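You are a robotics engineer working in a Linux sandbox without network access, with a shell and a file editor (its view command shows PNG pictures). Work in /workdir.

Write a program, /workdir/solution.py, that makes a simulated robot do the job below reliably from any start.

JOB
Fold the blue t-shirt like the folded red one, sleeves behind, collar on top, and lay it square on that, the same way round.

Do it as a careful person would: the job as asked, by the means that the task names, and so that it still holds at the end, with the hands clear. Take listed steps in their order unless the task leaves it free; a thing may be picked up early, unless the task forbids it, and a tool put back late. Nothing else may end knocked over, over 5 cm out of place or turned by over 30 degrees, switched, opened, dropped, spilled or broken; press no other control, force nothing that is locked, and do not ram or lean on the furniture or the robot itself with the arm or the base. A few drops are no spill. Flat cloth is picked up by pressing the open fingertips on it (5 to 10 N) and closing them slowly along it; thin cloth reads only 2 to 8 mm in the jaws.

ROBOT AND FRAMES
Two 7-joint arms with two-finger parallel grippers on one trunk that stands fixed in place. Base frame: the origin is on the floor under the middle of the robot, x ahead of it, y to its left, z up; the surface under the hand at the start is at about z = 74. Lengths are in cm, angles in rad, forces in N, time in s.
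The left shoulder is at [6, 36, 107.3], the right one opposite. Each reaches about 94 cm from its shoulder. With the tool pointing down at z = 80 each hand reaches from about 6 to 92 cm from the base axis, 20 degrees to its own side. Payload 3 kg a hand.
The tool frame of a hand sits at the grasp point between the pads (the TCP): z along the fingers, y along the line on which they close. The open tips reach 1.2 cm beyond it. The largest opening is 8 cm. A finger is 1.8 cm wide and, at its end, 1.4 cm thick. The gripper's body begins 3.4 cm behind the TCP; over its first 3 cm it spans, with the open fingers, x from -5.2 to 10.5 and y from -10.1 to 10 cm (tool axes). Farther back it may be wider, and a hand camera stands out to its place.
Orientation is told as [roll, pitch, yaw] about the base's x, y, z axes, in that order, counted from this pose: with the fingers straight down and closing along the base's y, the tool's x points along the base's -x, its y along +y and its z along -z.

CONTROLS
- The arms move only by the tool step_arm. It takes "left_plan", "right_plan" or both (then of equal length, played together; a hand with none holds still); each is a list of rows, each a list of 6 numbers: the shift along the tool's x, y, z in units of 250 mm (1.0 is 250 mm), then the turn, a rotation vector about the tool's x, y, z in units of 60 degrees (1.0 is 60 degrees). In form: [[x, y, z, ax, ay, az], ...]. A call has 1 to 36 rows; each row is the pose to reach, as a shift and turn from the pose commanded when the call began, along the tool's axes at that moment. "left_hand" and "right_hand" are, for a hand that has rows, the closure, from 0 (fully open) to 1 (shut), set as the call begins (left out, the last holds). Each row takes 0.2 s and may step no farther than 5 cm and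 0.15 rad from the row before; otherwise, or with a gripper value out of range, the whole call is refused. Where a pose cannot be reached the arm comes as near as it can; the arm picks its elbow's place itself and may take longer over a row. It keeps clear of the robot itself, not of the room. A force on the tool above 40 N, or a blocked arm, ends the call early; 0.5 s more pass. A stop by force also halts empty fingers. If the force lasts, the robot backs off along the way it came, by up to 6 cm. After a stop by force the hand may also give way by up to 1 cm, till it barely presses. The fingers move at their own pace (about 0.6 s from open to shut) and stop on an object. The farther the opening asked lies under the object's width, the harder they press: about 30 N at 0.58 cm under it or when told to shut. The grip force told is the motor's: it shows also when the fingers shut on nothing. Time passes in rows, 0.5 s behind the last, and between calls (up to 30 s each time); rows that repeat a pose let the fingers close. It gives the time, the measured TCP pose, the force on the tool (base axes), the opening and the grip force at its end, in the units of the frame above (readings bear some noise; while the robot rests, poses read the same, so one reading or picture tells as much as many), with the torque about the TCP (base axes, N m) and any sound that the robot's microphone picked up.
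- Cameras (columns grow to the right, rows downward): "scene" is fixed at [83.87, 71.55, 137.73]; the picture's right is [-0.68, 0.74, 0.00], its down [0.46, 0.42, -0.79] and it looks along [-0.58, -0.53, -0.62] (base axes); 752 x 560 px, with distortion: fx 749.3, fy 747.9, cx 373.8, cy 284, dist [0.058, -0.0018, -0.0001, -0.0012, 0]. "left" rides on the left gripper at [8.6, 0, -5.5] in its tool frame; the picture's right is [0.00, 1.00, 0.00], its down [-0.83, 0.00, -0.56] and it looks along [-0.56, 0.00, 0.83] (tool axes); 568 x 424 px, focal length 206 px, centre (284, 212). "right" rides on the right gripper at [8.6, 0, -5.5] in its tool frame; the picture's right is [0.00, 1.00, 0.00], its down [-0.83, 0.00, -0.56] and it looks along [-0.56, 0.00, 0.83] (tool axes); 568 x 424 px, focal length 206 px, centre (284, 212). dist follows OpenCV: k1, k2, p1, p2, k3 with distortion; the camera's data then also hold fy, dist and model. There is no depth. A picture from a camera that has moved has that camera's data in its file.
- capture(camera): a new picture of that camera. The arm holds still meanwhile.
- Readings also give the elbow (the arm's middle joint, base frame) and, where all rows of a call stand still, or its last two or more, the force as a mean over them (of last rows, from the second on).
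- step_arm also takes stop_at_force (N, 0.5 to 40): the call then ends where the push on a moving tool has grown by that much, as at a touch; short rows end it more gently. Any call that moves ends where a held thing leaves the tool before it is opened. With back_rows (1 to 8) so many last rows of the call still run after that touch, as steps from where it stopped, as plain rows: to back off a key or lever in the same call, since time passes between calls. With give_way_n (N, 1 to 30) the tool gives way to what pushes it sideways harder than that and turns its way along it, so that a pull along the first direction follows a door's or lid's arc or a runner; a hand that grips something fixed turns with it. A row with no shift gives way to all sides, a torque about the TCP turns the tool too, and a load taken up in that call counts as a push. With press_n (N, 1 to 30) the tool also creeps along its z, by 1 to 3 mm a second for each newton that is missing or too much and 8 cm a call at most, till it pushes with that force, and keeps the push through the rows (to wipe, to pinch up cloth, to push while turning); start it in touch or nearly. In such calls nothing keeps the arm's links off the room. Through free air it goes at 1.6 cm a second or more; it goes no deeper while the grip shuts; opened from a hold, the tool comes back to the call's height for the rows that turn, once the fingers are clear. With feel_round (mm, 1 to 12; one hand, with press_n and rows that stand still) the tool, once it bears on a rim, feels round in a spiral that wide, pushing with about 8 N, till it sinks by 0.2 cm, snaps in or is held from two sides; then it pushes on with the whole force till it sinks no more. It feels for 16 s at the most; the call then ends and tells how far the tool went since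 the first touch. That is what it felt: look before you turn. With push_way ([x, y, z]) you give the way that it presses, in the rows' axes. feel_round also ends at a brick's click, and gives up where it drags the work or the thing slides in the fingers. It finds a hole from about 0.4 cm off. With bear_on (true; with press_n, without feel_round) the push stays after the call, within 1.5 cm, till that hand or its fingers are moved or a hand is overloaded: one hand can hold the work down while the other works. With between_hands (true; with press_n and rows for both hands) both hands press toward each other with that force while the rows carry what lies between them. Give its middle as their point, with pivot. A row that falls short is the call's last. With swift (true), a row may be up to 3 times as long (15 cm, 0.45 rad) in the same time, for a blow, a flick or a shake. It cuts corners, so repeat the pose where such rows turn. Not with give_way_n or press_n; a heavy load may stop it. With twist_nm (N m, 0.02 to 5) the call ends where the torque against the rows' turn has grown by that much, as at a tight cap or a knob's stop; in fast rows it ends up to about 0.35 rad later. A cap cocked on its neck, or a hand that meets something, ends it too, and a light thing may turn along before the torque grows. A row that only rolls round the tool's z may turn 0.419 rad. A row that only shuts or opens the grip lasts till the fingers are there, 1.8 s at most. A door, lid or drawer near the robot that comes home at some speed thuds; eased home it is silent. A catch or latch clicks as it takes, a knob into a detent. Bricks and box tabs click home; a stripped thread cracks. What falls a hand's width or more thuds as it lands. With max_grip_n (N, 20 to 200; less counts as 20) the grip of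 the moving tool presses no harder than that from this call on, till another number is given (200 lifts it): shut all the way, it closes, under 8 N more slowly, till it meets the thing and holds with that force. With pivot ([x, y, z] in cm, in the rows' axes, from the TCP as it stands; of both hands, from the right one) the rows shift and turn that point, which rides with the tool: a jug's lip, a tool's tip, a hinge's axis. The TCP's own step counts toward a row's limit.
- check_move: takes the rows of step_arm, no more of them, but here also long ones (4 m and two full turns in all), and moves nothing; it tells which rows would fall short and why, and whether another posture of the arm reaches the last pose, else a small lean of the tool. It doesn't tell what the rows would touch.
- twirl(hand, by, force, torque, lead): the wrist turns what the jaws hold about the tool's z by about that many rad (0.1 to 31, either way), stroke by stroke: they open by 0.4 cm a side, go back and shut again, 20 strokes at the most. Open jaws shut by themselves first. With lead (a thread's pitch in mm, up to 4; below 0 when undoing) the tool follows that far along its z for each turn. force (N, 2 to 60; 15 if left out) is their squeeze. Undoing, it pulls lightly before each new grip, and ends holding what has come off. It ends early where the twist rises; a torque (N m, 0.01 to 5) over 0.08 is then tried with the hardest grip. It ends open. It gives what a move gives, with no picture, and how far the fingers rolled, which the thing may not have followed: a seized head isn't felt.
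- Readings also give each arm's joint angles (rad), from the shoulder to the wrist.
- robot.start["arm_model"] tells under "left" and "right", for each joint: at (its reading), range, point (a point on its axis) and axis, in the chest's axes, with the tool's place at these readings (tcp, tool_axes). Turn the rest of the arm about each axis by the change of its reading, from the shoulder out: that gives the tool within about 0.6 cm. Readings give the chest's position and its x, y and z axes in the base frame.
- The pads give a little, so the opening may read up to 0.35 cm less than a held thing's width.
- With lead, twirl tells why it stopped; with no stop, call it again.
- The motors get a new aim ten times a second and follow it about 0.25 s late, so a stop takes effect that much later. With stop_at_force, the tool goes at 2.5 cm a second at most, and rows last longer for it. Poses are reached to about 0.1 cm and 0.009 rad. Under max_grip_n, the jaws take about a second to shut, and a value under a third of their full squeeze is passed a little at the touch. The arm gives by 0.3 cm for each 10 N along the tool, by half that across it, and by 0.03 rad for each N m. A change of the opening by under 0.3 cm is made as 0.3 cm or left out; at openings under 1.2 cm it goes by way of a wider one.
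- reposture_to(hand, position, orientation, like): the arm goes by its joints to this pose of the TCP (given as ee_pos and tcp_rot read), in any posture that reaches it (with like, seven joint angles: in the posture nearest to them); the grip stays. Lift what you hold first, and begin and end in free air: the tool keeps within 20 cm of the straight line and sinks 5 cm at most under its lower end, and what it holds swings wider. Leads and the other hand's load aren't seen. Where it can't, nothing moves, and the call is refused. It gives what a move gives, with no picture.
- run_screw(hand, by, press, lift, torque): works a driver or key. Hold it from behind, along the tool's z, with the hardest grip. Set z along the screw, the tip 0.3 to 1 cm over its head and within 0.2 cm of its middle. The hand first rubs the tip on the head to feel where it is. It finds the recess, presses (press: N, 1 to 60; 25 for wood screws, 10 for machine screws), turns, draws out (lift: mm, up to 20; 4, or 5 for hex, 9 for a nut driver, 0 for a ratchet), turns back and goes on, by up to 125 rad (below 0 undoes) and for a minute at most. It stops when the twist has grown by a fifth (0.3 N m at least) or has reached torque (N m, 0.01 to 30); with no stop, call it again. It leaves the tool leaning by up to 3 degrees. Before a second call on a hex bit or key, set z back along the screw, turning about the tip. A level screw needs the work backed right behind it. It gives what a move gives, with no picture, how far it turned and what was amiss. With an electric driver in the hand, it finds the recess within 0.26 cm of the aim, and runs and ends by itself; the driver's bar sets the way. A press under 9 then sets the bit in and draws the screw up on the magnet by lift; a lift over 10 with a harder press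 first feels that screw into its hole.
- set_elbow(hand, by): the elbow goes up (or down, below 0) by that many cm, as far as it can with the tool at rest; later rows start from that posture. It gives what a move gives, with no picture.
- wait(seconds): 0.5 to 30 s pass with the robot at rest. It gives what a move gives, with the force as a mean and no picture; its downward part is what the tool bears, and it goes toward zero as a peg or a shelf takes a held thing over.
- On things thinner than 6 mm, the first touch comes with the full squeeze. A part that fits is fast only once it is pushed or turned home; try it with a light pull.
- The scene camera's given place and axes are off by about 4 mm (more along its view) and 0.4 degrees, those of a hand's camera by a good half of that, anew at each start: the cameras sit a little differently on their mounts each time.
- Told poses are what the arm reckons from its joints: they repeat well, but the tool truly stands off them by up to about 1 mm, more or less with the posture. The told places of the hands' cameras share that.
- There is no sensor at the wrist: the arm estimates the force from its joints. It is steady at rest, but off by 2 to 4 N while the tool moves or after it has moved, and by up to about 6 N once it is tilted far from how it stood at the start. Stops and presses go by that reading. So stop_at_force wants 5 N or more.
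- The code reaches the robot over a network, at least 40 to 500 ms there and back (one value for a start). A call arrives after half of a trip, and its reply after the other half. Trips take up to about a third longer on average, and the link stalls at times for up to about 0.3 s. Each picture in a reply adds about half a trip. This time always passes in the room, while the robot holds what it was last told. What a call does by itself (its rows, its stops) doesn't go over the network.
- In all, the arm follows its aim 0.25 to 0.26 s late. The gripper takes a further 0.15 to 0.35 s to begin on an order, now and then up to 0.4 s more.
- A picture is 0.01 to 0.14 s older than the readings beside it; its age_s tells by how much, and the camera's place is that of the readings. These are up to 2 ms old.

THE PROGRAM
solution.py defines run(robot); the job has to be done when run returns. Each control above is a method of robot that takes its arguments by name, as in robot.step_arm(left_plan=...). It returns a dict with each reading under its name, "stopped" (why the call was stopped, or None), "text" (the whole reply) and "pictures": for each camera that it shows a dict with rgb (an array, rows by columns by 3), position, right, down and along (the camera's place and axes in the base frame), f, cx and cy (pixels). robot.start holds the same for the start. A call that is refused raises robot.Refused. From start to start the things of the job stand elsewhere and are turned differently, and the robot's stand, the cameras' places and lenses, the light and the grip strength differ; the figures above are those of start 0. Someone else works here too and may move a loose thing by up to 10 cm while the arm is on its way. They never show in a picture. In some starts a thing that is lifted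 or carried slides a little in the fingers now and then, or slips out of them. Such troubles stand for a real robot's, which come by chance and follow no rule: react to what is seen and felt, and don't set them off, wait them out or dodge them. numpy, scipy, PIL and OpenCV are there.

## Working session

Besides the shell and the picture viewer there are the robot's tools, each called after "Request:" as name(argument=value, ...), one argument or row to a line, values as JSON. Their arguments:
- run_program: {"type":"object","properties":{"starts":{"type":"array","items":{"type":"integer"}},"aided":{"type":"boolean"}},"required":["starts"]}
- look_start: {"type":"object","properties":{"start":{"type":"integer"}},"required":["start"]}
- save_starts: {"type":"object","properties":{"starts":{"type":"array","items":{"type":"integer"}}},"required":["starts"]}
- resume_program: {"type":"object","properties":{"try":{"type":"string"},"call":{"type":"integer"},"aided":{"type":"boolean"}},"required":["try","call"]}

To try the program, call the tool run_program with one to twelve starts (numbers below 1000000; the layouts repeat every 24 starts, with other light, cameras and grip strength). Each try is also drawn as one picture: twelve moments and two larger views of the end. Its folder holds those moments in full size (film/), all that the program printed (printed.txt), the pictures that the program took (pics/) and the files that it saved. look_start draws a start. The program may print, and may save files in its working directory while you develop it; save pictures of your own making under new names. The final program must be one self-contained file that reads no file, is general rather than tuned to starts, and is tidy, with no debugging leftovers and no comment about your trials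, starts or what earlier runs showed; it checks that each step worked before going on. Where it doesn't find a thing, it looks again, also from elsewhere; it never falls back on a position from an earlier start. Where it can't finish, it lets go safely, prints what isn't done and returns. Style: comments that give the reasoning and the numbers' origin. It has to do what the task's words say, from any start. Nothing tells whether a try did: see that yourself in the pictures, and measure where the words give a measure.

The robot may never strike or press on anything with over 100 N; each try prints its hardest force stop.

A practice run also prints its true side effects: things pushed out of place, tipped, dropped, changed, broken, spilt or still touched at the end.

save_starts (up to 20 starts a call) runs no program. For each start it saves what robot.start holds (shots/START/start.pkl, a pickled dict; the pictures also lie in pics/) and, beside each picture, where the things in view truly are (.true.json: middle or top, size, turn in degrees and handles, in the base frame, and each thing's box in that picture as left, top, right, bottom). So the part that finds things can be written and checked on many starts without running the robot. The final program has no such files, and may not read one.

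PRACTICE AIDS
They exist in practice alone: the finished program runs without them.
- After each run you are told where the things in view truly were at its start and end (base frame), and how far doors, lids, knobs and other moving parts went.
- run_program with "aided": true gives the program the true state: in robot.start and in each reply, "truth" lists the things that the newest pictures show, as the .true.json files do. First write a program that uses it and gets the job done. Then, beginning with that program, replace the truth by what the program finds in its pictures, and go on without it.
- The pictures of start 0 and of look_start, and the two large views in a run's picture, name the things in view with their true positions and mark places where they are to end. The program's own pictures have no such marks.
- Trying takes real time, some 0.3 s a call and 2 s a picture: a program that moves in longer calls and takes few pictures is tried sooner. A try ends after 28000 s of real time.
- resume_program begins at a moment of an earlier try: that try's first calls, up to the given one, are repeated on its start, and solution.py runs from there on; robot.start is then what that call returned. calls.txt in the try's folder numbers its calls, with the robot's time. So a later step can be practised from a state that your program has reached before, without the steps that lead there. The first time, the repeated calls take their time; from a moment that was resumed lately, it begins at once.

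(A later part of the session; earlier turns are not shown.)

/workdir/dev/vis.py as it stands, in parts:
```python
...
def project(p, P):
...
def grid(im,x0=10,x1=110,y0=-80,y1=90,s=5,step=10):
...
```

View /tmp/a.png

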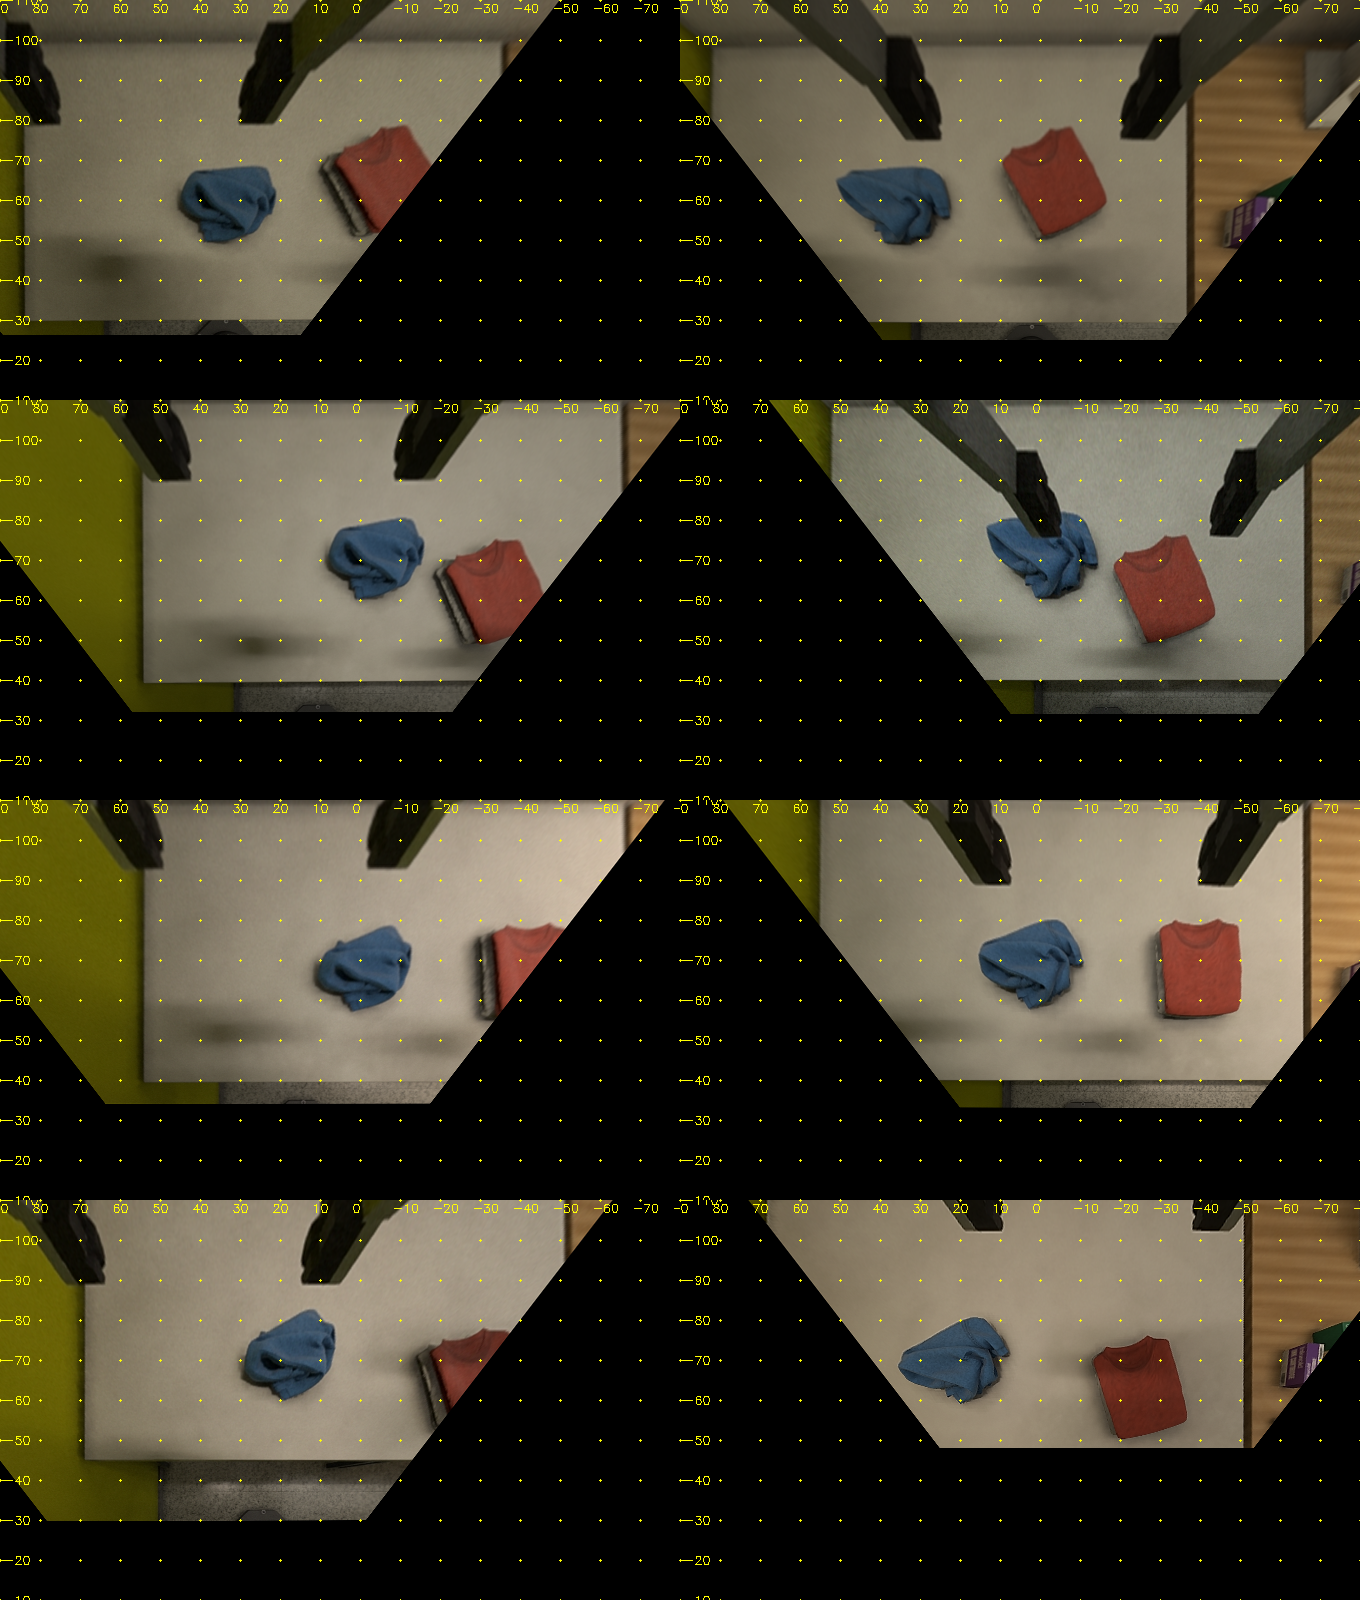

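```bash
cd /workdir; cat > dev/base.py <<'E'
import numpy as np, cv2, time, pickle
from scipy.spatial.transform import Rotation as Rot, Slerp
DOWN=np.diag([-1.,1.,-1.])
def rot(yaw=0.,pitch=0.,roll=0.):
    return Rot.from_euler('xyz',[roll,pitch,yaw]).as_matrix()@DOWN
def D(a): return np.radians(a)
class Bot:
    def __init__(s,robot):
        s.r=robot; s.last=robot.start; s.n=0; s.cmd={}
        if 'left_ee_pos' not in s.last: s.last=robot.wait(seconds=.5)
        s.sync()
    def sync(s,hands=('left','right')):
        for h in hands: s.cmd[h]=s.pose(h)
    def pose(s,h):
        r=s.last[h+'_tcp_rot']
        return np.array(s.last[h+'_ee_pos'],float),rot(r[2],r[1],r[0])
    def rows(s,h,poses):
        p0,R0=s.cmd[h]
        return [[*(R0.T@(p-p0)/25.).tolist(),*(Rot.from_matrix(R0.T@R).as_rotvec()/D(60)).tolist()] for p,R in poses]
    def play(s,paths,grip=None,**kw):
        n=len(next(iter(paths.values())))
        for i in range(0,n,36):
            a=dict(kw)
            for h,p in paths.items():
                a[h+'_plan']=s.rows(h,p[i:i+36])
                if grip and h in grip and i==0: a[h+'_hand']=grip[h]
            t=time.time()
            s.last=s.r.step_arm(**a)
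            for h,p in paths.items(): s.cmd[h]=p[i:i+36][-1]
            if s.last['stopped'] or 'press_n' in kw or any(np.linalg.norm(s.cmd[h][0]-s.pose(h)[0])>1. for h in paths):
                print('  stop/short:',s.last['stopped'],[(h,np.round(s.cmd[h][0],1),s.last[h+'_ee_pos']) for h in paths]); s.sync(paths)
            if s.last['stopped']: break
        return s.last
    def move(s,step=4.5,turn=.14,grip=None,hold=0,kw={},**way):
        way={h:(w if isinstance(w,list) else [w]) for h,w in way.items()}
        paths={h:[] for h in way}; cur={h:s.cmd[h] for h in way}
        for k in range(len(next(iter(way.values())))):
            tg={h:(np.array(way[h][k][0],float),way[h][k][1] if way[h][k][1] is not None else cur[h][1]) for h in way}
            n=1
            for h in way:
                n=max(n,int(np.ceil(np.linalg.norm(tg[h][0]-cur[h][0])/step)),int(np.ceil(Rot.from_matrix(cur[h][1].T@tg[h][1]).magnitude()/turn)))
            for h in way:
                rv=Rot.from_matrix(cur[h][1].T@tg[h][1]).as_rotvec()
                for i in range(1,n+1):
                    paths[h].append((cur[h][0]+(tg[h][0]-cur[h][0])*i/n,cur[h][1]@Rot.from_rotvec(rv*i/n).as_matrix()))
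            cur=tg
        for h in way: paths[h]+= [paths[h][-1]]*hold
        return s.play(paths,grip,**kw)
    def grip(s,n=1,kw={},**g):
        return s.play({h:[s.cmd[h]]*n for h in g},g,**kw)
    def cap(s,c,name=None):
        r=s.r.capture(camera=c); p=r['pictures'][c]
        if name: pickle.dump(dict(p,truth=r.get('truth')),open(f'{name}.pkl','wb'))
        s.truth=r.get('truth')
        return p
    def info(s,tag=''):
        l=s.last
        print(tag,'t=%.1f'%l['clock'],*[(h[0],l[h+'_ee_pos'],l[h+'_tcp_rot'],l[h+'_ft_force'],l[h+'_width']) for h in('left','right')],flush=True)
    def shirt(s,r=None):
        for t in ((r or s.last).get('truth') or []):
            if t['name'].startswith('blue'): return t
E
cat > solution.py <<'E'
import sys,os
sys.path.insert(0,'/workdir/dev')
from base import *
def run(robot):
    print(os.getcwd(), os.listdir('.'))
    b=Bot(robot); t0=time.time()
    print(robot.start['truth'])
    sh=robot.start['truth']
    c=np.array([57.7,33.6,76.8])
    b.move(left=((c[0]-2,c[1],92),rot(0,D(25))),right=((50,-15,110),rot()))
    print(b.last['text'],list(b.last['pictures']),time.time()-t0)
    b.cap('left','a1');print(time.time()-t0)
    b.move(left=((c[0],c[1],86),rot()))
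    b.move(left=((c[0],c[1],74),rot()),kw=dict(stop_at_force=7)); b.info('down');print(time.time()-t0)
    b.grip(n=5,left=1.); b.info('closed');print(time.time()-t0)
    b.move(left=((c[0],c[1],135),rot()),hold=5); b.info('up');print(time.time()-t0)
    b.move(right=((55,-5,110),rot(D(90),D(-50))));b.info()
    b.cap('right','a2'); print(b.truth)
    b.cap('scene','a3');print(time.time()-t0)
E
```

```text
(no output)
```

Request:
run_program(
  starts=[0],
  aided=true,
)

```text
start 0: the program ran to its end; ended at 24 s after 9 calls; force stops 0; side effects: wash tee is still touched; picture: runs/004_start0/film.png
truly, at the start (base frame, cm): blue t-shirt middle [57.7, 33.6, 76.8], its own corners (two of the hem, then the upper outer ends) [[53.0, 31.4, 74.2], [56.1, 36.7, 74.2], [52.7, 39.4, 75.0], [57.9, 26.7, 74.1]], the middle of its top edge [63.9, 34.5, 75.5], 20% lying open; folded red t-shirt middle [63.0, -2.3, 77.1], turned -63.0 degrees; folded cream t-shirt middle [63.7, -1.9, 75.0], turned -65.0 degrees
truly, at the end (base frame, cm): blue t-shirt middle [57.4, 33.4, 127.7], its own corners (two of the hem, then the upper outer ends) [[54.4, 31.8, 123.1], [55.4, 33.4, 128.4], [51.6, 37.1, 129.5], [59.7, 29.3, 113.1]], the middle of its top edge [60.0, 37.7, 114.1], 13% lying open; folded red t-shirt middle [63.0, -2.3, 77.1], turned -63.0 degrees; folded cream t-shirt middle [63.7, -1.9, 75.0], turned -65.0 degrees
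irt', 'centre': [63.7, -1.9, 75.0], 'size': [18.9, 22.9, 2.1], 'yaw': -65.0, 'tilt': 0, 'foot_top_z': [73.8, 76.2]}]
clock: 2.7
left_ee_pos: [55.67, 33.52, 91.96]
left_tcp_rot: [0.0, 0.433, -0.005]
left_ft_force: [-0.6, 0.0, -0.1]
left_torque: [0.1, -0.02, 0.07]
left_width: 8.0
left_grip_force: 0.2
left_joint angles: [-0.206, 0.304, 0.264, 2.042, -0.058, 1.239, 0.087]
left_elbow: [23.11, 37.4, 135.11]
right_ee_pos: [50.0, -14.89, 109.99]
right_tcp_rot: [0.0, 0.0, 0.002]
right_ft_force: [1.6, 2.0, 0.5]
right_torque: [-0.04, 0.11, 0.09]
right_width: 8.0
right_grip_force: 0.1
right_joint angles: [0.569, -0.201, -0.115, 2.218, -0.026, 1.122, 0.466]
right_elbow: [7.99, -35.89, 139.9]
left joints allow a turn about the tool's z of: [4.363, -2.094]
right joints allow a turn about the tool's z of: [1.571, -4.189]
chest position: [-0.0, -0.0, 107.3]
chest axes: [[1.0, 0.0, 0.0], [0.0, 1.0, 0.0], [0.0, 0.0, 1.0]] [] 2.326556444168091
3.0845518112182617
  stop/short: stopped in row 3 (left hand): the force on the tool changed by as much as was asked; the commanded pose now lies on the row's line, as far along as the tool got [('left', array([57.7, 33.6, 74. ]), [57.79, 33.58, 76.73])]
down t=10.4 ('l', [57.79, 33.58, 76.73], [0.0, 0.0, 0.0], [0.3, 0.9, 5.3], 7.99) ('r', [49.97, -14.91, 110.01], [0.0, 0.0, 0.002], [1.0, 1.5, 0.8], 8.0)
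23.59972620010376
closed t=14.2 ('l', [57.76, 33.59, 76.76], [-0.005, -0.002, -0.003], [-1.0, 0.8, 5.2], 1.07) ('r', [49.99, -14.92, 110.0], [0.0, 0.0, 0.0], [1.6, 1.0, 0.8], 8.0)
53.44151473045349
up t=18.7 ('l', [57.56, 33.59, 134.8], [0.002, 0.0, -0.002], [0.5, 0.2, -0.8], 1.04) ('r', [50.0, -14.91, 110.0], [0.0, 0.0, 0.0], [1.8, 0.3, -0.1], 8.0)
83.81122851371765
 t=23.0 ('l', [57.56, 33.6, 134.79], [0.002, 0.0, -0.002], [0.2, 0.0, -0.1], 1.04) ('r', [54.95, -5.04, 110.0], [-0.005, -0.874, 1.572], [0.2, 2.7, 0.2], 8.0)
[{'name': 'blue t-shirt', 'centre': [57.4, 33.4, 127.7], 'corners': [[47.9, 33.4, 126.9], [53.5, 27.2, 129.9], [67.6, 28.0, 115.1], [57.9, 40.9, 127.3]], 'top_z': 137.4, 'own_corners': [[54.4, 31.8, 123.1], [55.4, 33.3, 128.4], [51.6, 37.1, 129.5], [59.8, 29.3, 113.1]], 'lies_open': 0.13, 'neck': [60.0, 37.7, 114.1]}, {'name': 'folded red t-shirt', 'centre': [63.0, -2.3, 77.1], 'size': [18.9, 22.9, 2.1], 'yaw': -63.0, 'tilt': 0, 'foot_top_z': [76.1, 78.2]}, {'name': 'folded cream t-shirt', 'centre': [63.7, -1.9, 75.0], 'size': [18.9, 22.9, 2.1], 'yaw': -65.0, 'tilt': 0, 'foot_top_z': [73.8, 76.2]}]
113.88240051269531
```

```bash
cd /workdir; ls -R runs/004_start0; cat runs/004_start0/calls.txt; head -c 600 runs/004_start0/printed.txt
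```

```text
runs/004_start0:
a1.pkl
a2.pkl
a3.pkl
calls.txt
film
film.png
pics
printed.txt
solution.py

runs/004_start0/film:
00_0s.png
01_0s.png
02_5s.png
03_5s.png
04_10s.png
05_10s.png
06_19s.png
07_19s.png
08_24s.png
09_24s.png
10_24s.png
11_24s.png

runs/004_start0/pics:
000_left.json
000_left.png
000_right.json
000_right.png
000_scene.json
000_scene.png
002_left.json
002_left.png
011_right.json
011_right.png
012_scene.json
012_scene.png
1 2.7 s step_arm
2 3.1 s capture
3 5.2 s step_arm
4 10.4 s step_arm
5 14.2 s step_arm
6 18.7 s step_arm
7 23.0 s step_arm
8 23.4 s capture
9 24.0 s capture
/workdir/runs/004_start0 ['.link', 'solution.py', 'printed.txt', 'pics']
[{'name': 'blue t-shirt', 'centre': [57.7, 33.6, 76.8], 'corners': [[49.2, 38.7, 74.7], [55.8, 22.6, 75.2], [66.0, 26.1, 74.1], [59.2, 45.2, 76.3]], 'top_z': 81.1, 'own_corners': [[53.0, 31.4, 74.2], [56.1, 36.7, 74.2], [52.7, 39.4, 75.0], [57.9, 26.7, 74.1]], 'lies_open': 0.2, 'neck': [63.9, 34.5, 75.5]}, {'name': 'folded red t-shirt', 'centre': [63.0, -2.3, 77.1], 'size': [18.9, 22.9, 2.1], 'yaw': -63.0, 'tilt': 0, 'foot_top_z': [76.1, 78.2]}, {'name': 'folded cream t-shirt', 'centre': [63.7, -1.9, 75.0], 'size': [18.9,
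```

View /workdir/runs/004_start0/film.png

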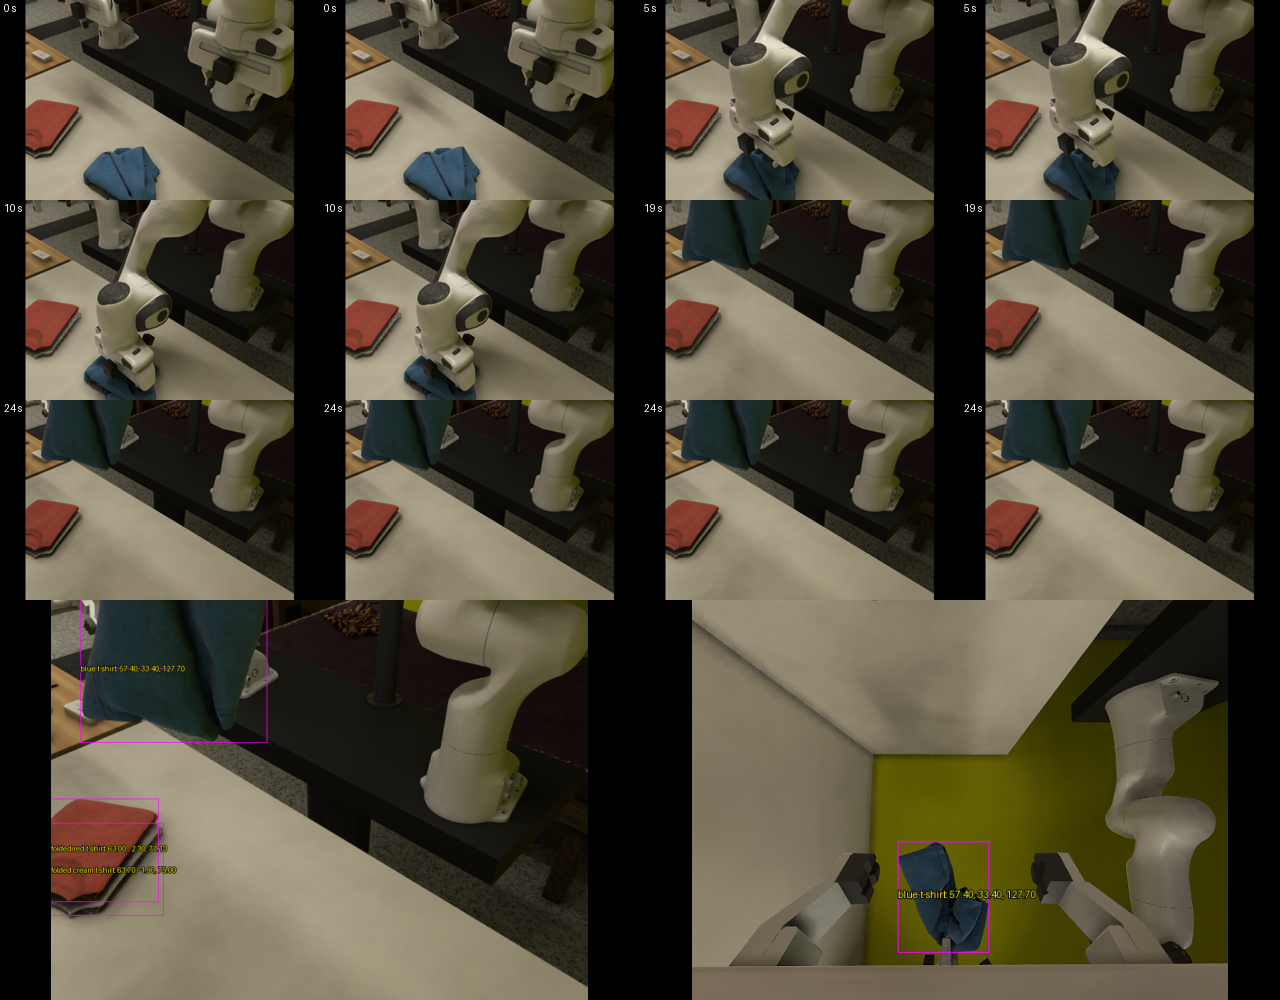

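```bash
cd /workdir; python3 - <<'E'
import sys; sys.path.insert(0,'dev')
from vis import *
import pickle
a=cv2.imread('runs/004_start0/pics/002_left.png')
ims=[cv2.resize(a[60:330,130:440],(620,540),interpolation=cv2.INTER_CUBIC)]
import json
for i in (1,3,6,9,11):
    s=pickle.load(open(f'shots/{i}/start.pkl','rb'))
    t=[t for t in json.load(open(f'shots/{i}/pics/000_scene.true.json'))['things'] if t['name'].startswith('blue')][0]
    p=s['pictures']['scene']
    u,v=project(p,t['centre'])
    M=np.array([[2.4,0,310-2.4*u],[0,2.4,270-2.4*v]])
    im=cv2.warpAffine(p['rgb'],M,(620,540),flags=cv2.INTER_CUBIC)
    im=np.clip(im.astype(float)*1.5,0,255).astype(np.uint8)
    for k,P in enumerate(t['own_corners']+[t['neck']]):
        q=M@np.r_[project(p,P),1]; cv2.circle(im,tuple(int(x) for x in q),3,(255,255,0),-1); cv2.putText(im,'01234'[k],tuple(int(x) for x in q+4),0,.6,(255,255,0),1)
    ims.append(im[...,::-1])
cv2.imwrite('/tmp/a.png',np.vstack([np.hstack(ims[:3]),np.hstack(ims[3:])]))
E
```

```text
(no output)
```

View /tmp/a.png

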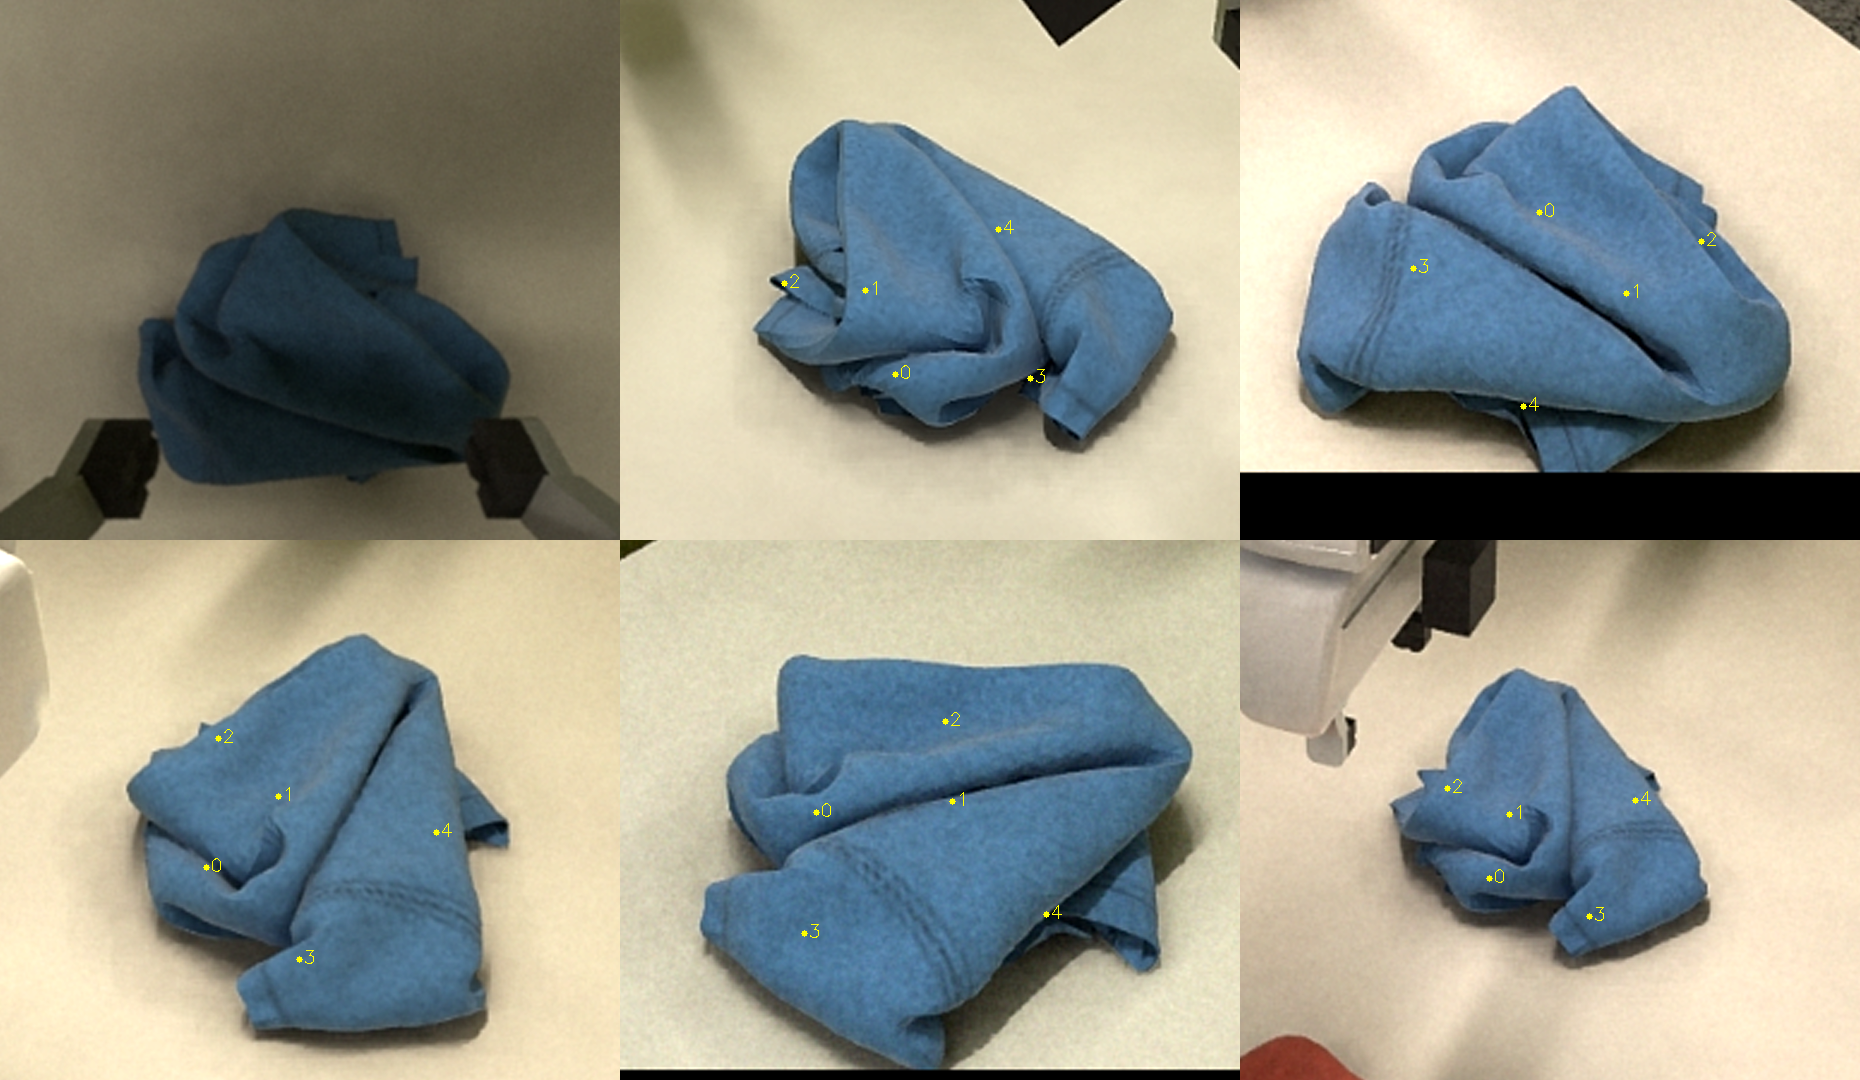

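```bash
cd /workdir; python3 - <<'E'
import sys; sys.path.insert(0,'dev')
from vis import *
import pickle,json
ims=[]
for i in (1,3,6,9,11,13,14,16):
    s=pickle.load(open(f'shots/{i}/start.pkl','rb'))
    t=[t for t in json.load(open(f'shots/{i}/pics/000_left.true.json'))['things'] if t['name'].startswith('blue')][0]
    c=np.array(t['centre']); d=np.array(t['own_corners'][2])-t['own_corners'][3]; a=np.arctan2(d[1],d[0])-np.arctan2(12.7,-5.2)
    print(i,np.degrees(a))
    R=np.array([[np.cos(a),-np.sin(a)],[np.sin(a),np.cos(a)]])
    g=15-(np.arange(450)+.5)/15
    X,Y=np.meshgrid(g,g,indexing='ij'); P=np.stack([X,Y],-1)@R.T+c[:2]
    p=s['pictures']['scene']
    uv=project(p,np.dstack([P,np.full_like(X,75.)])).astype(np.float32)
    im=cv2.remap(p['rgb'],uv[...,0],uv[...,1],cv2.INTER_CUBIC)
    im=np.clip(im.astype(float)*1.4,0,255).astype(np.uint8)
    ims.append(grid(im,-15,15,-15,15,15,5)[...,::-1])
cv2.imwrite('/tmp/a.png',np.vstack([np.hstack(ims[:4]),np.hstack(ims[4:])]))
E
```

```text
1 24.50488146672171
3 28.943237873873894
6 23.914600640014275
9 -7.523025436841634
11 37.988530429745424
13 24.21742640234973
14 0.9320022403357859
16 9.916043493892456
```

View /tmp/a.png

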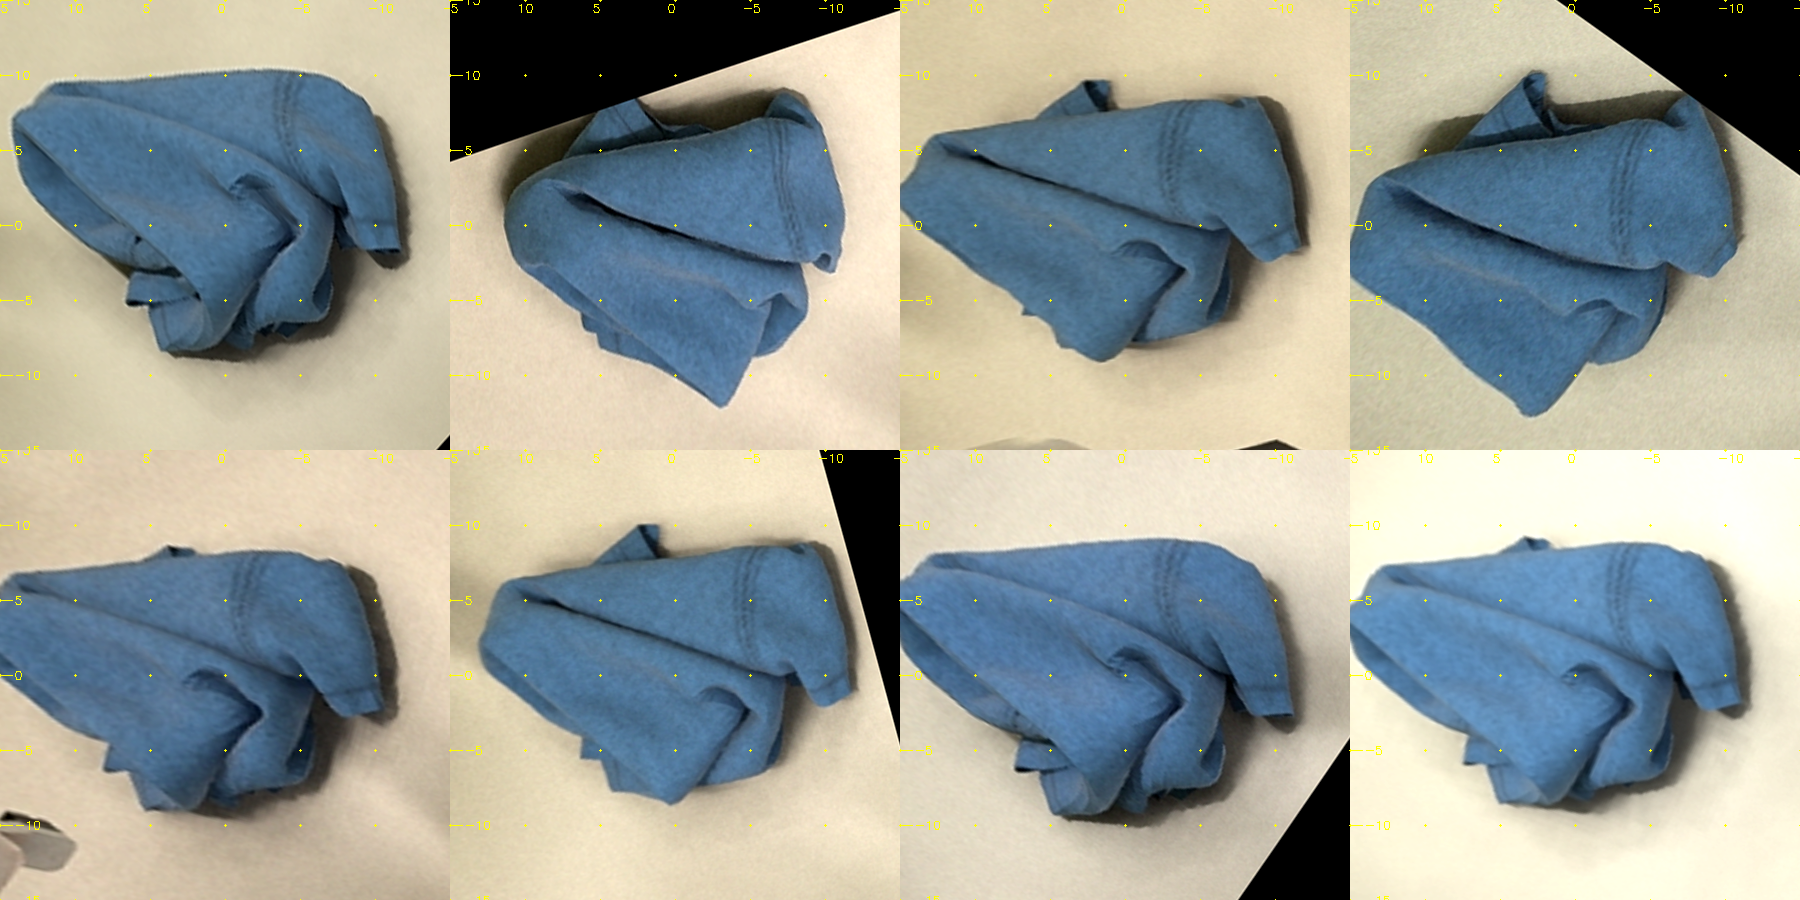

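```bash
cd /workdir; cat >> dev/base.py <<'E'
def heapframe(t):
    c=np.array(t['centre'][:2]); d=np.array(t['own_corners'][2])-t['own_corners'][3]; a=np.arctan2(d[1],d[0])-np.arctan2(12.7,-5.2)
    R=np.array([[np.cos(a),-np.sin(a)],[np.sin(a),np.cos(a)]])
    return (lambda x,y: c+R@[x,y]),a
def blue(r):
    for t in (r.get('truth') or []):
        if t['name'].startswith('blue'): return t
E
cat > solution.py <<'E'
import sys,os
sys.path.insert(0,'/workdir/dev')
from base import *
def run(robot):
    b=Bot(robot); t0=time.time(); print('wall',t0)
    H,a=heapframe(blue(robot.start))
    p=H(0,-10); R=rot(a)
    b.move(left=((*p,85),R),right=((45,-35,115),rot()),grip=dict(left=.45))
    b.move(left=((*p,77.5),R))
    b.move(left=((*p,74),R),kw=dict(stop_at_force=6)); b.info('down');print(time.time()-t0)
    b.grip(n=1,left=1.); b.info('closed');print(time.time()-t0)
    b.move(left=[((*p,90),R),((62,p[1]+8,145),rot())],hold=3); b.info('up');print(time.time()-t0)
    b.move(right=((55,p[1]-22,105),rot(D(90),D(-60))));b.info()
    b.cap('right','a2'); print(b.truth[0])
    b.move(left=[((62,p[1]+8,125),rot()),((62,p[1]+25,105),rot())]); 
    b.cap('right','a3'); print(b.truth[0])
    print(time.time()-t0)
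E
```

```text
(no output)
```

Request:
run_program(
  starts=[1,3,9,14],
  aided=true,
)

```text
start 1: the program ran to its end; ended at 18 s after 9 calls; force stops 0; side effects: wash tee is still touched; picture: runs/005_start1/film.png
truly, at the start (base frame, cm): blue t-shirt middle [60.5, 14.6, 76.8], its own corners (two of the hem, then the upper outer ends) [[57.2, 10.6, 74.2], [57.8, 16.8, 74.2], [53.6, 17.8, 75.0], [63.6, 8.4, 74.1]], the middle of its top edge [65.8, 17.9, 75.5], 20% lying open; folded red t-shirt middle [63.4, -27.6, 77.1], turned -103.0 degrees; folded cream t-shirt middle [64.3, -27.7, 75.0], turned -105.0 degrees
truly, at the end (base frame, cm): blue t-shirt middle [63.9, 28.8, 84.8], its own corners (two of the hem, then the upper outer ends) [[61.3, 24.6, 77.9], [58.8, 26.6, 74.1], [67.2, 24.4, 74.1], [61.6, 29.7, 99.3]], the middle of its top edge [63.8, 23.8, 84.8], 14% lying open; folded red t-shirt middle [63.4, -27.6, 77.1], turned -103.0 degrees; folded cream t-shirt middle [64.3, -27.7, 75.0], turned -105.0 degrees
wall 1798398206.4711578
  stop/short: stopped in row 1 (left hand): the force on the tool changed by as much as was asked; the commanded pose now lies on the row's line, as far along as the tool got [('left', array([64.6,  5.5, 74. ]), [64.73, 5.38, 76.14])]
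down t=4.9 ('l', [64.73, 5.38, 76.14], [0.005, -0.002, 0.426], [-0.3, -0.6, 3.3], 4.4) ('r', [44.93, -34.99, 115.02], [0.002, 0.0, 0.002], [0.6, -0.4, 0.3], 8.0)
13.704454183578491
closed t=6.9 ('l', [64.68, 5.43, 76.09], [0.004, 0.002, 0.426], [-0.3, 1.2, 0.8], 0.44) ('r', [44.95, -34.98, 115.02], [0.002, 0.0, 0.002], [0.8, -0.4, 0.2], 8.0)
26.64153265953064
  stop/short: None [('left', array([ 62. ,  13.5, 145. ]), [62.24, 12.72, 136.33])]
up t=11.2 ('l', [62.24, 12.72, 136.33], [-0.007, -0.002, 0.072], [0.4, 1.2, -1.0], 0.44) ('r', [44.95, -34.97, 115.02], [0.002, 0.0, 0.002], [0.5, 0.5, -0.1], 8.0)
52.66124892234802
 t=14.7 ('l', [62.27, 12.76, 136.31], [-0.009, -0.004, 0.073], [0.9, 1.0, -1.2], 0.44) ('r', [54.98, -16.46, 105.07], [0.007, -1.049, 1.569], [2.3, -2.0, -0.1], 8.0)
{'name': 'blue t-shirt', 'centre': [63.1, 13.2, 114.4], 'corners': [[54.8, 9.4, 105.7], [63.4, 5.2, 110.6], [69.2, 15.9, 95.4], [57.0, 19.3, 97.2]], 'top_z': 137.3, 'own_corners': [[62.6, 9.1, 109.0], [59.6, 17.2, 93.5], [68.7, 15.9, 94.1], [61.8, 11.7, 130.6]], 'lies_open': 0.12, 'neck': [65.4, 7.0, 115.7]}
{'name': 'blue t-shirt', 'centre': [63.8, 28.8, 84.8], 'corners': [[54.5, 30.8, 75.3], [60.0, 21.4, 74.7], [71.6, 22.6, 77.2], [68.7, 34.3, 81.6]], 'top_z': 106.1, 'own_corners': [[61.3, 24.7, 77.9], [58.8, 26.6, 74.1], [67.2, 24.4, 74.1], [61.6, 29.7, 99.3]], 'lies_open': 0.14, 'neck': [63.7, 23.9, 84.8]}
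86.29300880432129

start 3: the program ran to its end; ended at 18 s after 9 calls; force stops 0; side effects: wash tee is still touched; picture: runs/005_start3/film.png
truly, at the start (base frame, cm): blue t-shirt middle [63.0, 0.7, 76.8], its own corners (two of the hem, then the upper outer ends) [[60.0, -3.5, 74.2], [60.0, 2.7, 74.2], [55.8, 3.4, 75.0], [66.5, -5.2, 74.1]], the middle of its top edge [67.9, 4.5, 75.5], 21% lying open; folded red t-shirt middle [58.6, -35.4, 77.1], turned -109.0 degrees; folded cream t-shirt middle [59.5, -35.1, 75.0], turned -112.0 degrees
truly, at the end (base frame, cm): blue t-shirt middle [64.2, 15.3, 84.6], its own corners (two of the hem, then the upper outer ends) [[62.3, 12.4, 78.3], [58.6, 11.3, 74.2], [65.6, 10.8, 74.1], [60.0, 15.7, 100.1]], the middle of its top edge [64.8, 11.0, 84.1], 14% lying open; folded red t-shirt middle [58.6, -35.4, 77.1], turned -109.0 degrees; folded cream t-shirt middle [59.5, -35.1, 75.0], turned -112.0 degrees
wall 1798398209.4009895
  stop/short: stopped in row 1 (left hand): the force on the tool changed by as much as was asked; the commanded pose now lies on the row's line, as far along as the tool got [('left', array([67.8, -8.1, 74. ]), [67.91, -8.11, 76.15])]
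down t=5.9 ('l', [67.91, -8.11, 76.15], [0.0, -0.002, 0.506], [-0.6, 0.2, 2.2], 4.4) ('r', [44.98, -35.01, 115.04], [0.0, 0.0, 0.0], [-0.4, -1.2, -0.8], 7.99)
14.715863227844238
closed t=7.2 ('l', [67.88, -8.03, 76.1], [0.002, -0.003, 0.506], [0.9, 1.1, 2.0], 0.43) ('r', [44.99, -35.0, 115.03], [0.0, 0.0, 0.0], [-0.3, -1.2, -0.8], 7.99)
23.27934169769287
  stop/short: None [('left', array([ 6.20e+01, -1.00e-01,  1.45e+02]), [64.05, -2.8, 124.74])]
up t=10.8 ('l', [64.05, -2.8, 124.74], [0.0, -0.003, 0.186], [1.0, -0.1, -1.3], 0.43) ('r', [44.99, -35.02, 115.04], [0.0, 0.0, 0.0], [-1.0, -0.7, -1.1], 7.99)
44.2759428024292
 t=14.3 ('l', [64.05, -2.85, 124.76], [0.0, -0.004, 0.183], [-0.5, -0.1, -0.9], 0.43) ('r', [55.02, -30.13, 105.12], [-0.003, -1.047, 1.574], [1.3, -1.8, -2.6], 7.99)
{'name': 'blue t-shirt', 'centre': [64.8, -2.1, 102.8], 'corners': [[57.1, 1.8, 87.4], [57.8, -7.1, 94.2], [72.0, -7.0, 107.3], [68.9, 2.6, 83.6]], 'top_z': 125.6, 'own_corners': [[65.5, -7.9, 97.8], [61.2, 0.2, 82.0], [68.4, 2.4, 82.3], [62.3, -4.4, 120.0]], 'lies_open': 0.12, 'neck': [69.1, -7.7, 103.8]}
{'name': 'blue t-shirt', 'centre': [64.2, 15.4, 84.6], 'corners': [[54.3, 14.7, 75.2], [63.5, 6.1, 75.4], [73.9, 10.8, 76.1], [67.9, 21.3, 80.1]], 'top_z': 105.7, 'own_corners': [[62.3, 12.4, 78.3], [58.6, 11.3, 74.2], [65.6, 10.8, 74.1], [59.9, 15.8, 100.1]], 'lies_open': 0.14, 'neck': [64.8, 11.4, 84.1]}
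76.58882737159729

start 9: the program ran to its end; ended at 18 s after 9 calls; force stops 0; side effects: wash tee is still touched; picture: runs/005_start9/film.png
truly, at the start (base frame, cm): blue t-shirt middle [65.0, 3.7, 76.8], its own corners (two of the hem, then the upper outer ends) [[60.1, 2.1, 74.2], [63.8, 7.0, 74.2], [60.8, 10.1, 75.0], [64.3, -3.2, 74.1]], the middle of its top edge [71.2, 3.7, 75.5], 20% lying open; folded red t-shirt middle [68.3, -34.3, 77.1], turned -64.0 degrees; folded cream t-shirt middle [69.0, -33.8, 75.0], turned -66.0 degrees
truly, at the end (base frame, cm): blue t-shirt middle [64.4, 17.1, 84.8], its own corners (two of the hem, then the upper outer ends) [[63.4, 14.0, 78.3], [59.4, 12.2, 74.2], [66.3, 12.1, 74.1], [60.5, 17.5, 100.6]], the middle of its top edge [62.9, 13.0, 84.4], 14% lying open; folded cream t-shirt middle [69.0, -33.8, 75.0], turned -66.0 degrees
wall 1798398208.9062374
  stop/short: stopped in row 1 (left hand): the force on the tool changed by as much as was asked; the commanded pose now lies on the row's line, as far along as the tool got [('left', array([63.7, -6.2, 74. ]), [63.75, -6.34, 76.0])]
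down t=5.8 ('l', [63.75, -6.34, 76.0], [0.005, -0.007, -0.131], [-0.6, -1.2, 3.8], 4.4) ('r', [44.94, -35.03, 114.98], [0.0, -0.002, 0.002], [0.9, -1.2, 0.5], 8.0)
16.157768964767456
closed t=7.3 ('l', [63.77, -6.22, 75.99], [0.002, -0.005, -0.13], [-0.5, 0.0, 3.3], 0.44) ('r', [44.95, -35.02, 114.97], [0.0, 0.0, 0.002], [1.0, -1.2, 0.4], 8.0)
26.609426498413086
  stop/short: None [('left', array([ 62. ,   1.8, 145. ]), [62.77, -0.3, 128.15])]
up t=11.2 ('l', [62.77, -0.3, 128.15], [-0.004, 0.009, -0.037], [-1.3, -0.9, 0.2], 0.44) ('r', [44.96, -35.03, 114.97], [0.0, 0.0, 0.002], [0.5, -1.0, 0.4], 8.0)
50.17464232444763
 t=14.8 ('l', [62.77, -0.39, 128.17], [-0.005, 0.007, -0.039], [-1.7, -0.5, 0.9], 0.44) ('r', [55.02, -28.24, 104.99], [-0.009, -1.049, 1.585], [3.5, 0.4, -4.1], 8.0)
{'name': 'blue t-shirt', 'centre': [63.7, 0.2, 106.2], 'corners': [[54.9, -2.2, 97.8], [66.3, -6.8, 110.7], [69.2, 2.4, 88.0], [58.3, 5.8, 90.6]], 'top_z': 129.1, 'own_corners': [[64.4, -4.2, 101.2], [61.4, 2.6, 85.4], [68.2, 2.9, 85.8], [61.0, -1.7, 123.8]], 'lies_open': 0.11, 'neck': [63.1, -5.8, 107.4]}
{'name': 'blue t-shirt', 'centre': [64.4, 17.1, 84.7], 'corners': [[55.4, 18.1, 74.9], [63.5, 7.5, 75.3], [74.1, 12.0, 75.3], [67.7, 22.4, 81.1]], 'top_z': 105.9, 'own_corners': [[63.4, 14.2, 78.3], [59.4, 12.2, 74.2], [66.3, 12.1, 74.1], [60.5, 17.6, 100.5]], 'lies_open': 0.14, 'neck': [62.7, 13.5, 84.3]}
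82.96117782592773

start 14: the program ran to its end; ended at 20 s after 9 calls; force stops 0; side effects: wash tee is still touched; picture: runs/005_start14/film.png
truly, at the start (base frame, cm): blue t-shirt middle [63.8, 2.0, 76.8], its own corners (two of the hem, then the upper outer ends) [[59.2, -0.3, 74.2], [62.2, 5.1, 74.2], [58.7, 7.7, 75.0], [64.1, -4.9, 74.1]], the middle of its top edge [70.0, 3.0, 75.5], 20% lying open; folded red t-shirt middle [74.1, -27.8, 77.1], turned -82.0 degrees; folded cream t-shirt middle [75.3, -26.8, 75.0], turned -85.0 degrees
truly, at the end (base frame, cm): blue t-shirt middle [64.3, 15.3, 84.6], its own corners (two of the hem, then the upper outer ends) [[63.8, 12.5, 78.1], [58.0, 10.3, 74.2], [66.4, 10.7, 74.1], [60.2, 16.1, 100.6]], the middle of its top edge [63.7, 11.4, 84.1], 15% lying open; folded red t-shirt middle [74.1, -27.8, 77.1], turned -82.0 degrees; folded cream t-shirt middle [75.3, -26.8, 75.0], turned -85.0 degrees
wall 1798398209.2578995
  stop/short: stopped in row 1 (left hand): the force on the tool changed by as much as was asked; the commanded pose now lies on the row's line, as far along as the tool got [('left', array([64., -8., 74.]), [63.96, -8.05, 76.14])]
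down t=5.4 ('l', [63.96, -8.05, 76.14], [0.003, -0.003, 0.018], [-0.3, -2.1, 1.7], 4.4) ('r', [44.99, -35.01, 114.98], [0.0, 0.0, 0.0], [-0.3, 0.0, 0.4], 8.0)
15.096179008483887
closed t=11.0 ('l', [63.96, -7.96, 76.07], [0.002, 0.002, 0.017], [-0.2, -0.4, 0.7], 0.52) ('r', [45.01, -35.01, 114.97], [0.0, 0.002, 0.0], [-0.1, -0.1, 0.3], 8.0)
47.547115325927734
  stop/short: None [('left', array([ 62.,   0., 145.]), [62.64, -2.35, 126.92])]
up t=14.4 ('l', [62.64, -2.35, 126.92], [-0.007, 0.003, 0.009], [-1.1, -1.2, -1.9], 0.52) ('r', [45.01, -35.01, 114.96], [0.0, 0.002, 0.0], [-0.4, 0.1, -0.5], 8.0)
67.41422891616821
 t=17.8 ('l', [62.65, -2.37, 126.81], [-0.007, 0.003, 0.0], [-0.4, -1.5, -0.5], 0.52) ('r', [55.01, -30.0, 105.0], [-0.003, -1.046, 1.571], [-0.8, -2.1, -0.8], 8.0)
{'name': 'blue t-shirt', 'centre': [63.5, -1.7, 104.6], 'corners': [[55.1, -6.0, 96.2], [67.3, -8.0, 119.2], [68.8, 1.9, 84.5], [57.0, 3.3, 88.3]], 'top_z': 127.8, 'own_corners': [[62.2, -4.8, 99.3], [60.4, 1.5, 83.7], [68.6, 1.2, 84.2], [60.7, -3.4, 122.4]], 'lies_open': 0.11, 'neck': [64.4, -7.4, 105.7]}
{'name': 'blue t-shirt', 'centre': [64.3, 15.2, 84.6], 'corners': [[54.9, 15.1, 77.3], [60.5, 7.9, 74.7], [74.7, 11.2, 76.2], [69.3, 20.6, 79.3]], 'top_z': 105.9, 'own_corners': [[63.7, 12.4, 78.1], [58.0, 10.3, 74.2], [66.4, 10.7, 74.1], [60.2, 16.0, 100.6]], 'lies_open': 0.15, 'neck': [63.6, 11.0, 84.2]}
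93.29521322250366
```

```bash
cd /workdir; grep wall runs/*/printed.txt
```

```text
runs/005_start1/printed.txt:wall 1798398206.4711578
runs/005_start14/printed.txt:wall 1798398209.2578995
runs/005_start3/printed.txt:wall 1798398209.4009895
runs/005_start9/printed.txt:wall 1798398208.9062374
```

```bash
cd /workdir; python3 - <<'E'
import cv2,glob,numpy as np
ims=[]
for s in (1,3):
    f=sorted(glob.glob(f'runs/005_start{s}/pics/*right.png'))[1:]
    ims.append(np.hstack([cv2.imread(x)[::-1,::-1] for x in f]+[cv2.resize(cv2.imread(sorted(glob.glob(f'runs/005_start{s}/film/*'))[-1]),(568,424))]))
cv2.imwrite('/tmp/a.png',np.clip(np.vstack(ims)*1.4,0,255))
E
```

```text
[ WARN:0@0.110] global loadsave.cpp:1063 imwrite_ Unsupported depth image for selected encoder is fallbacked to CV_8U.
```

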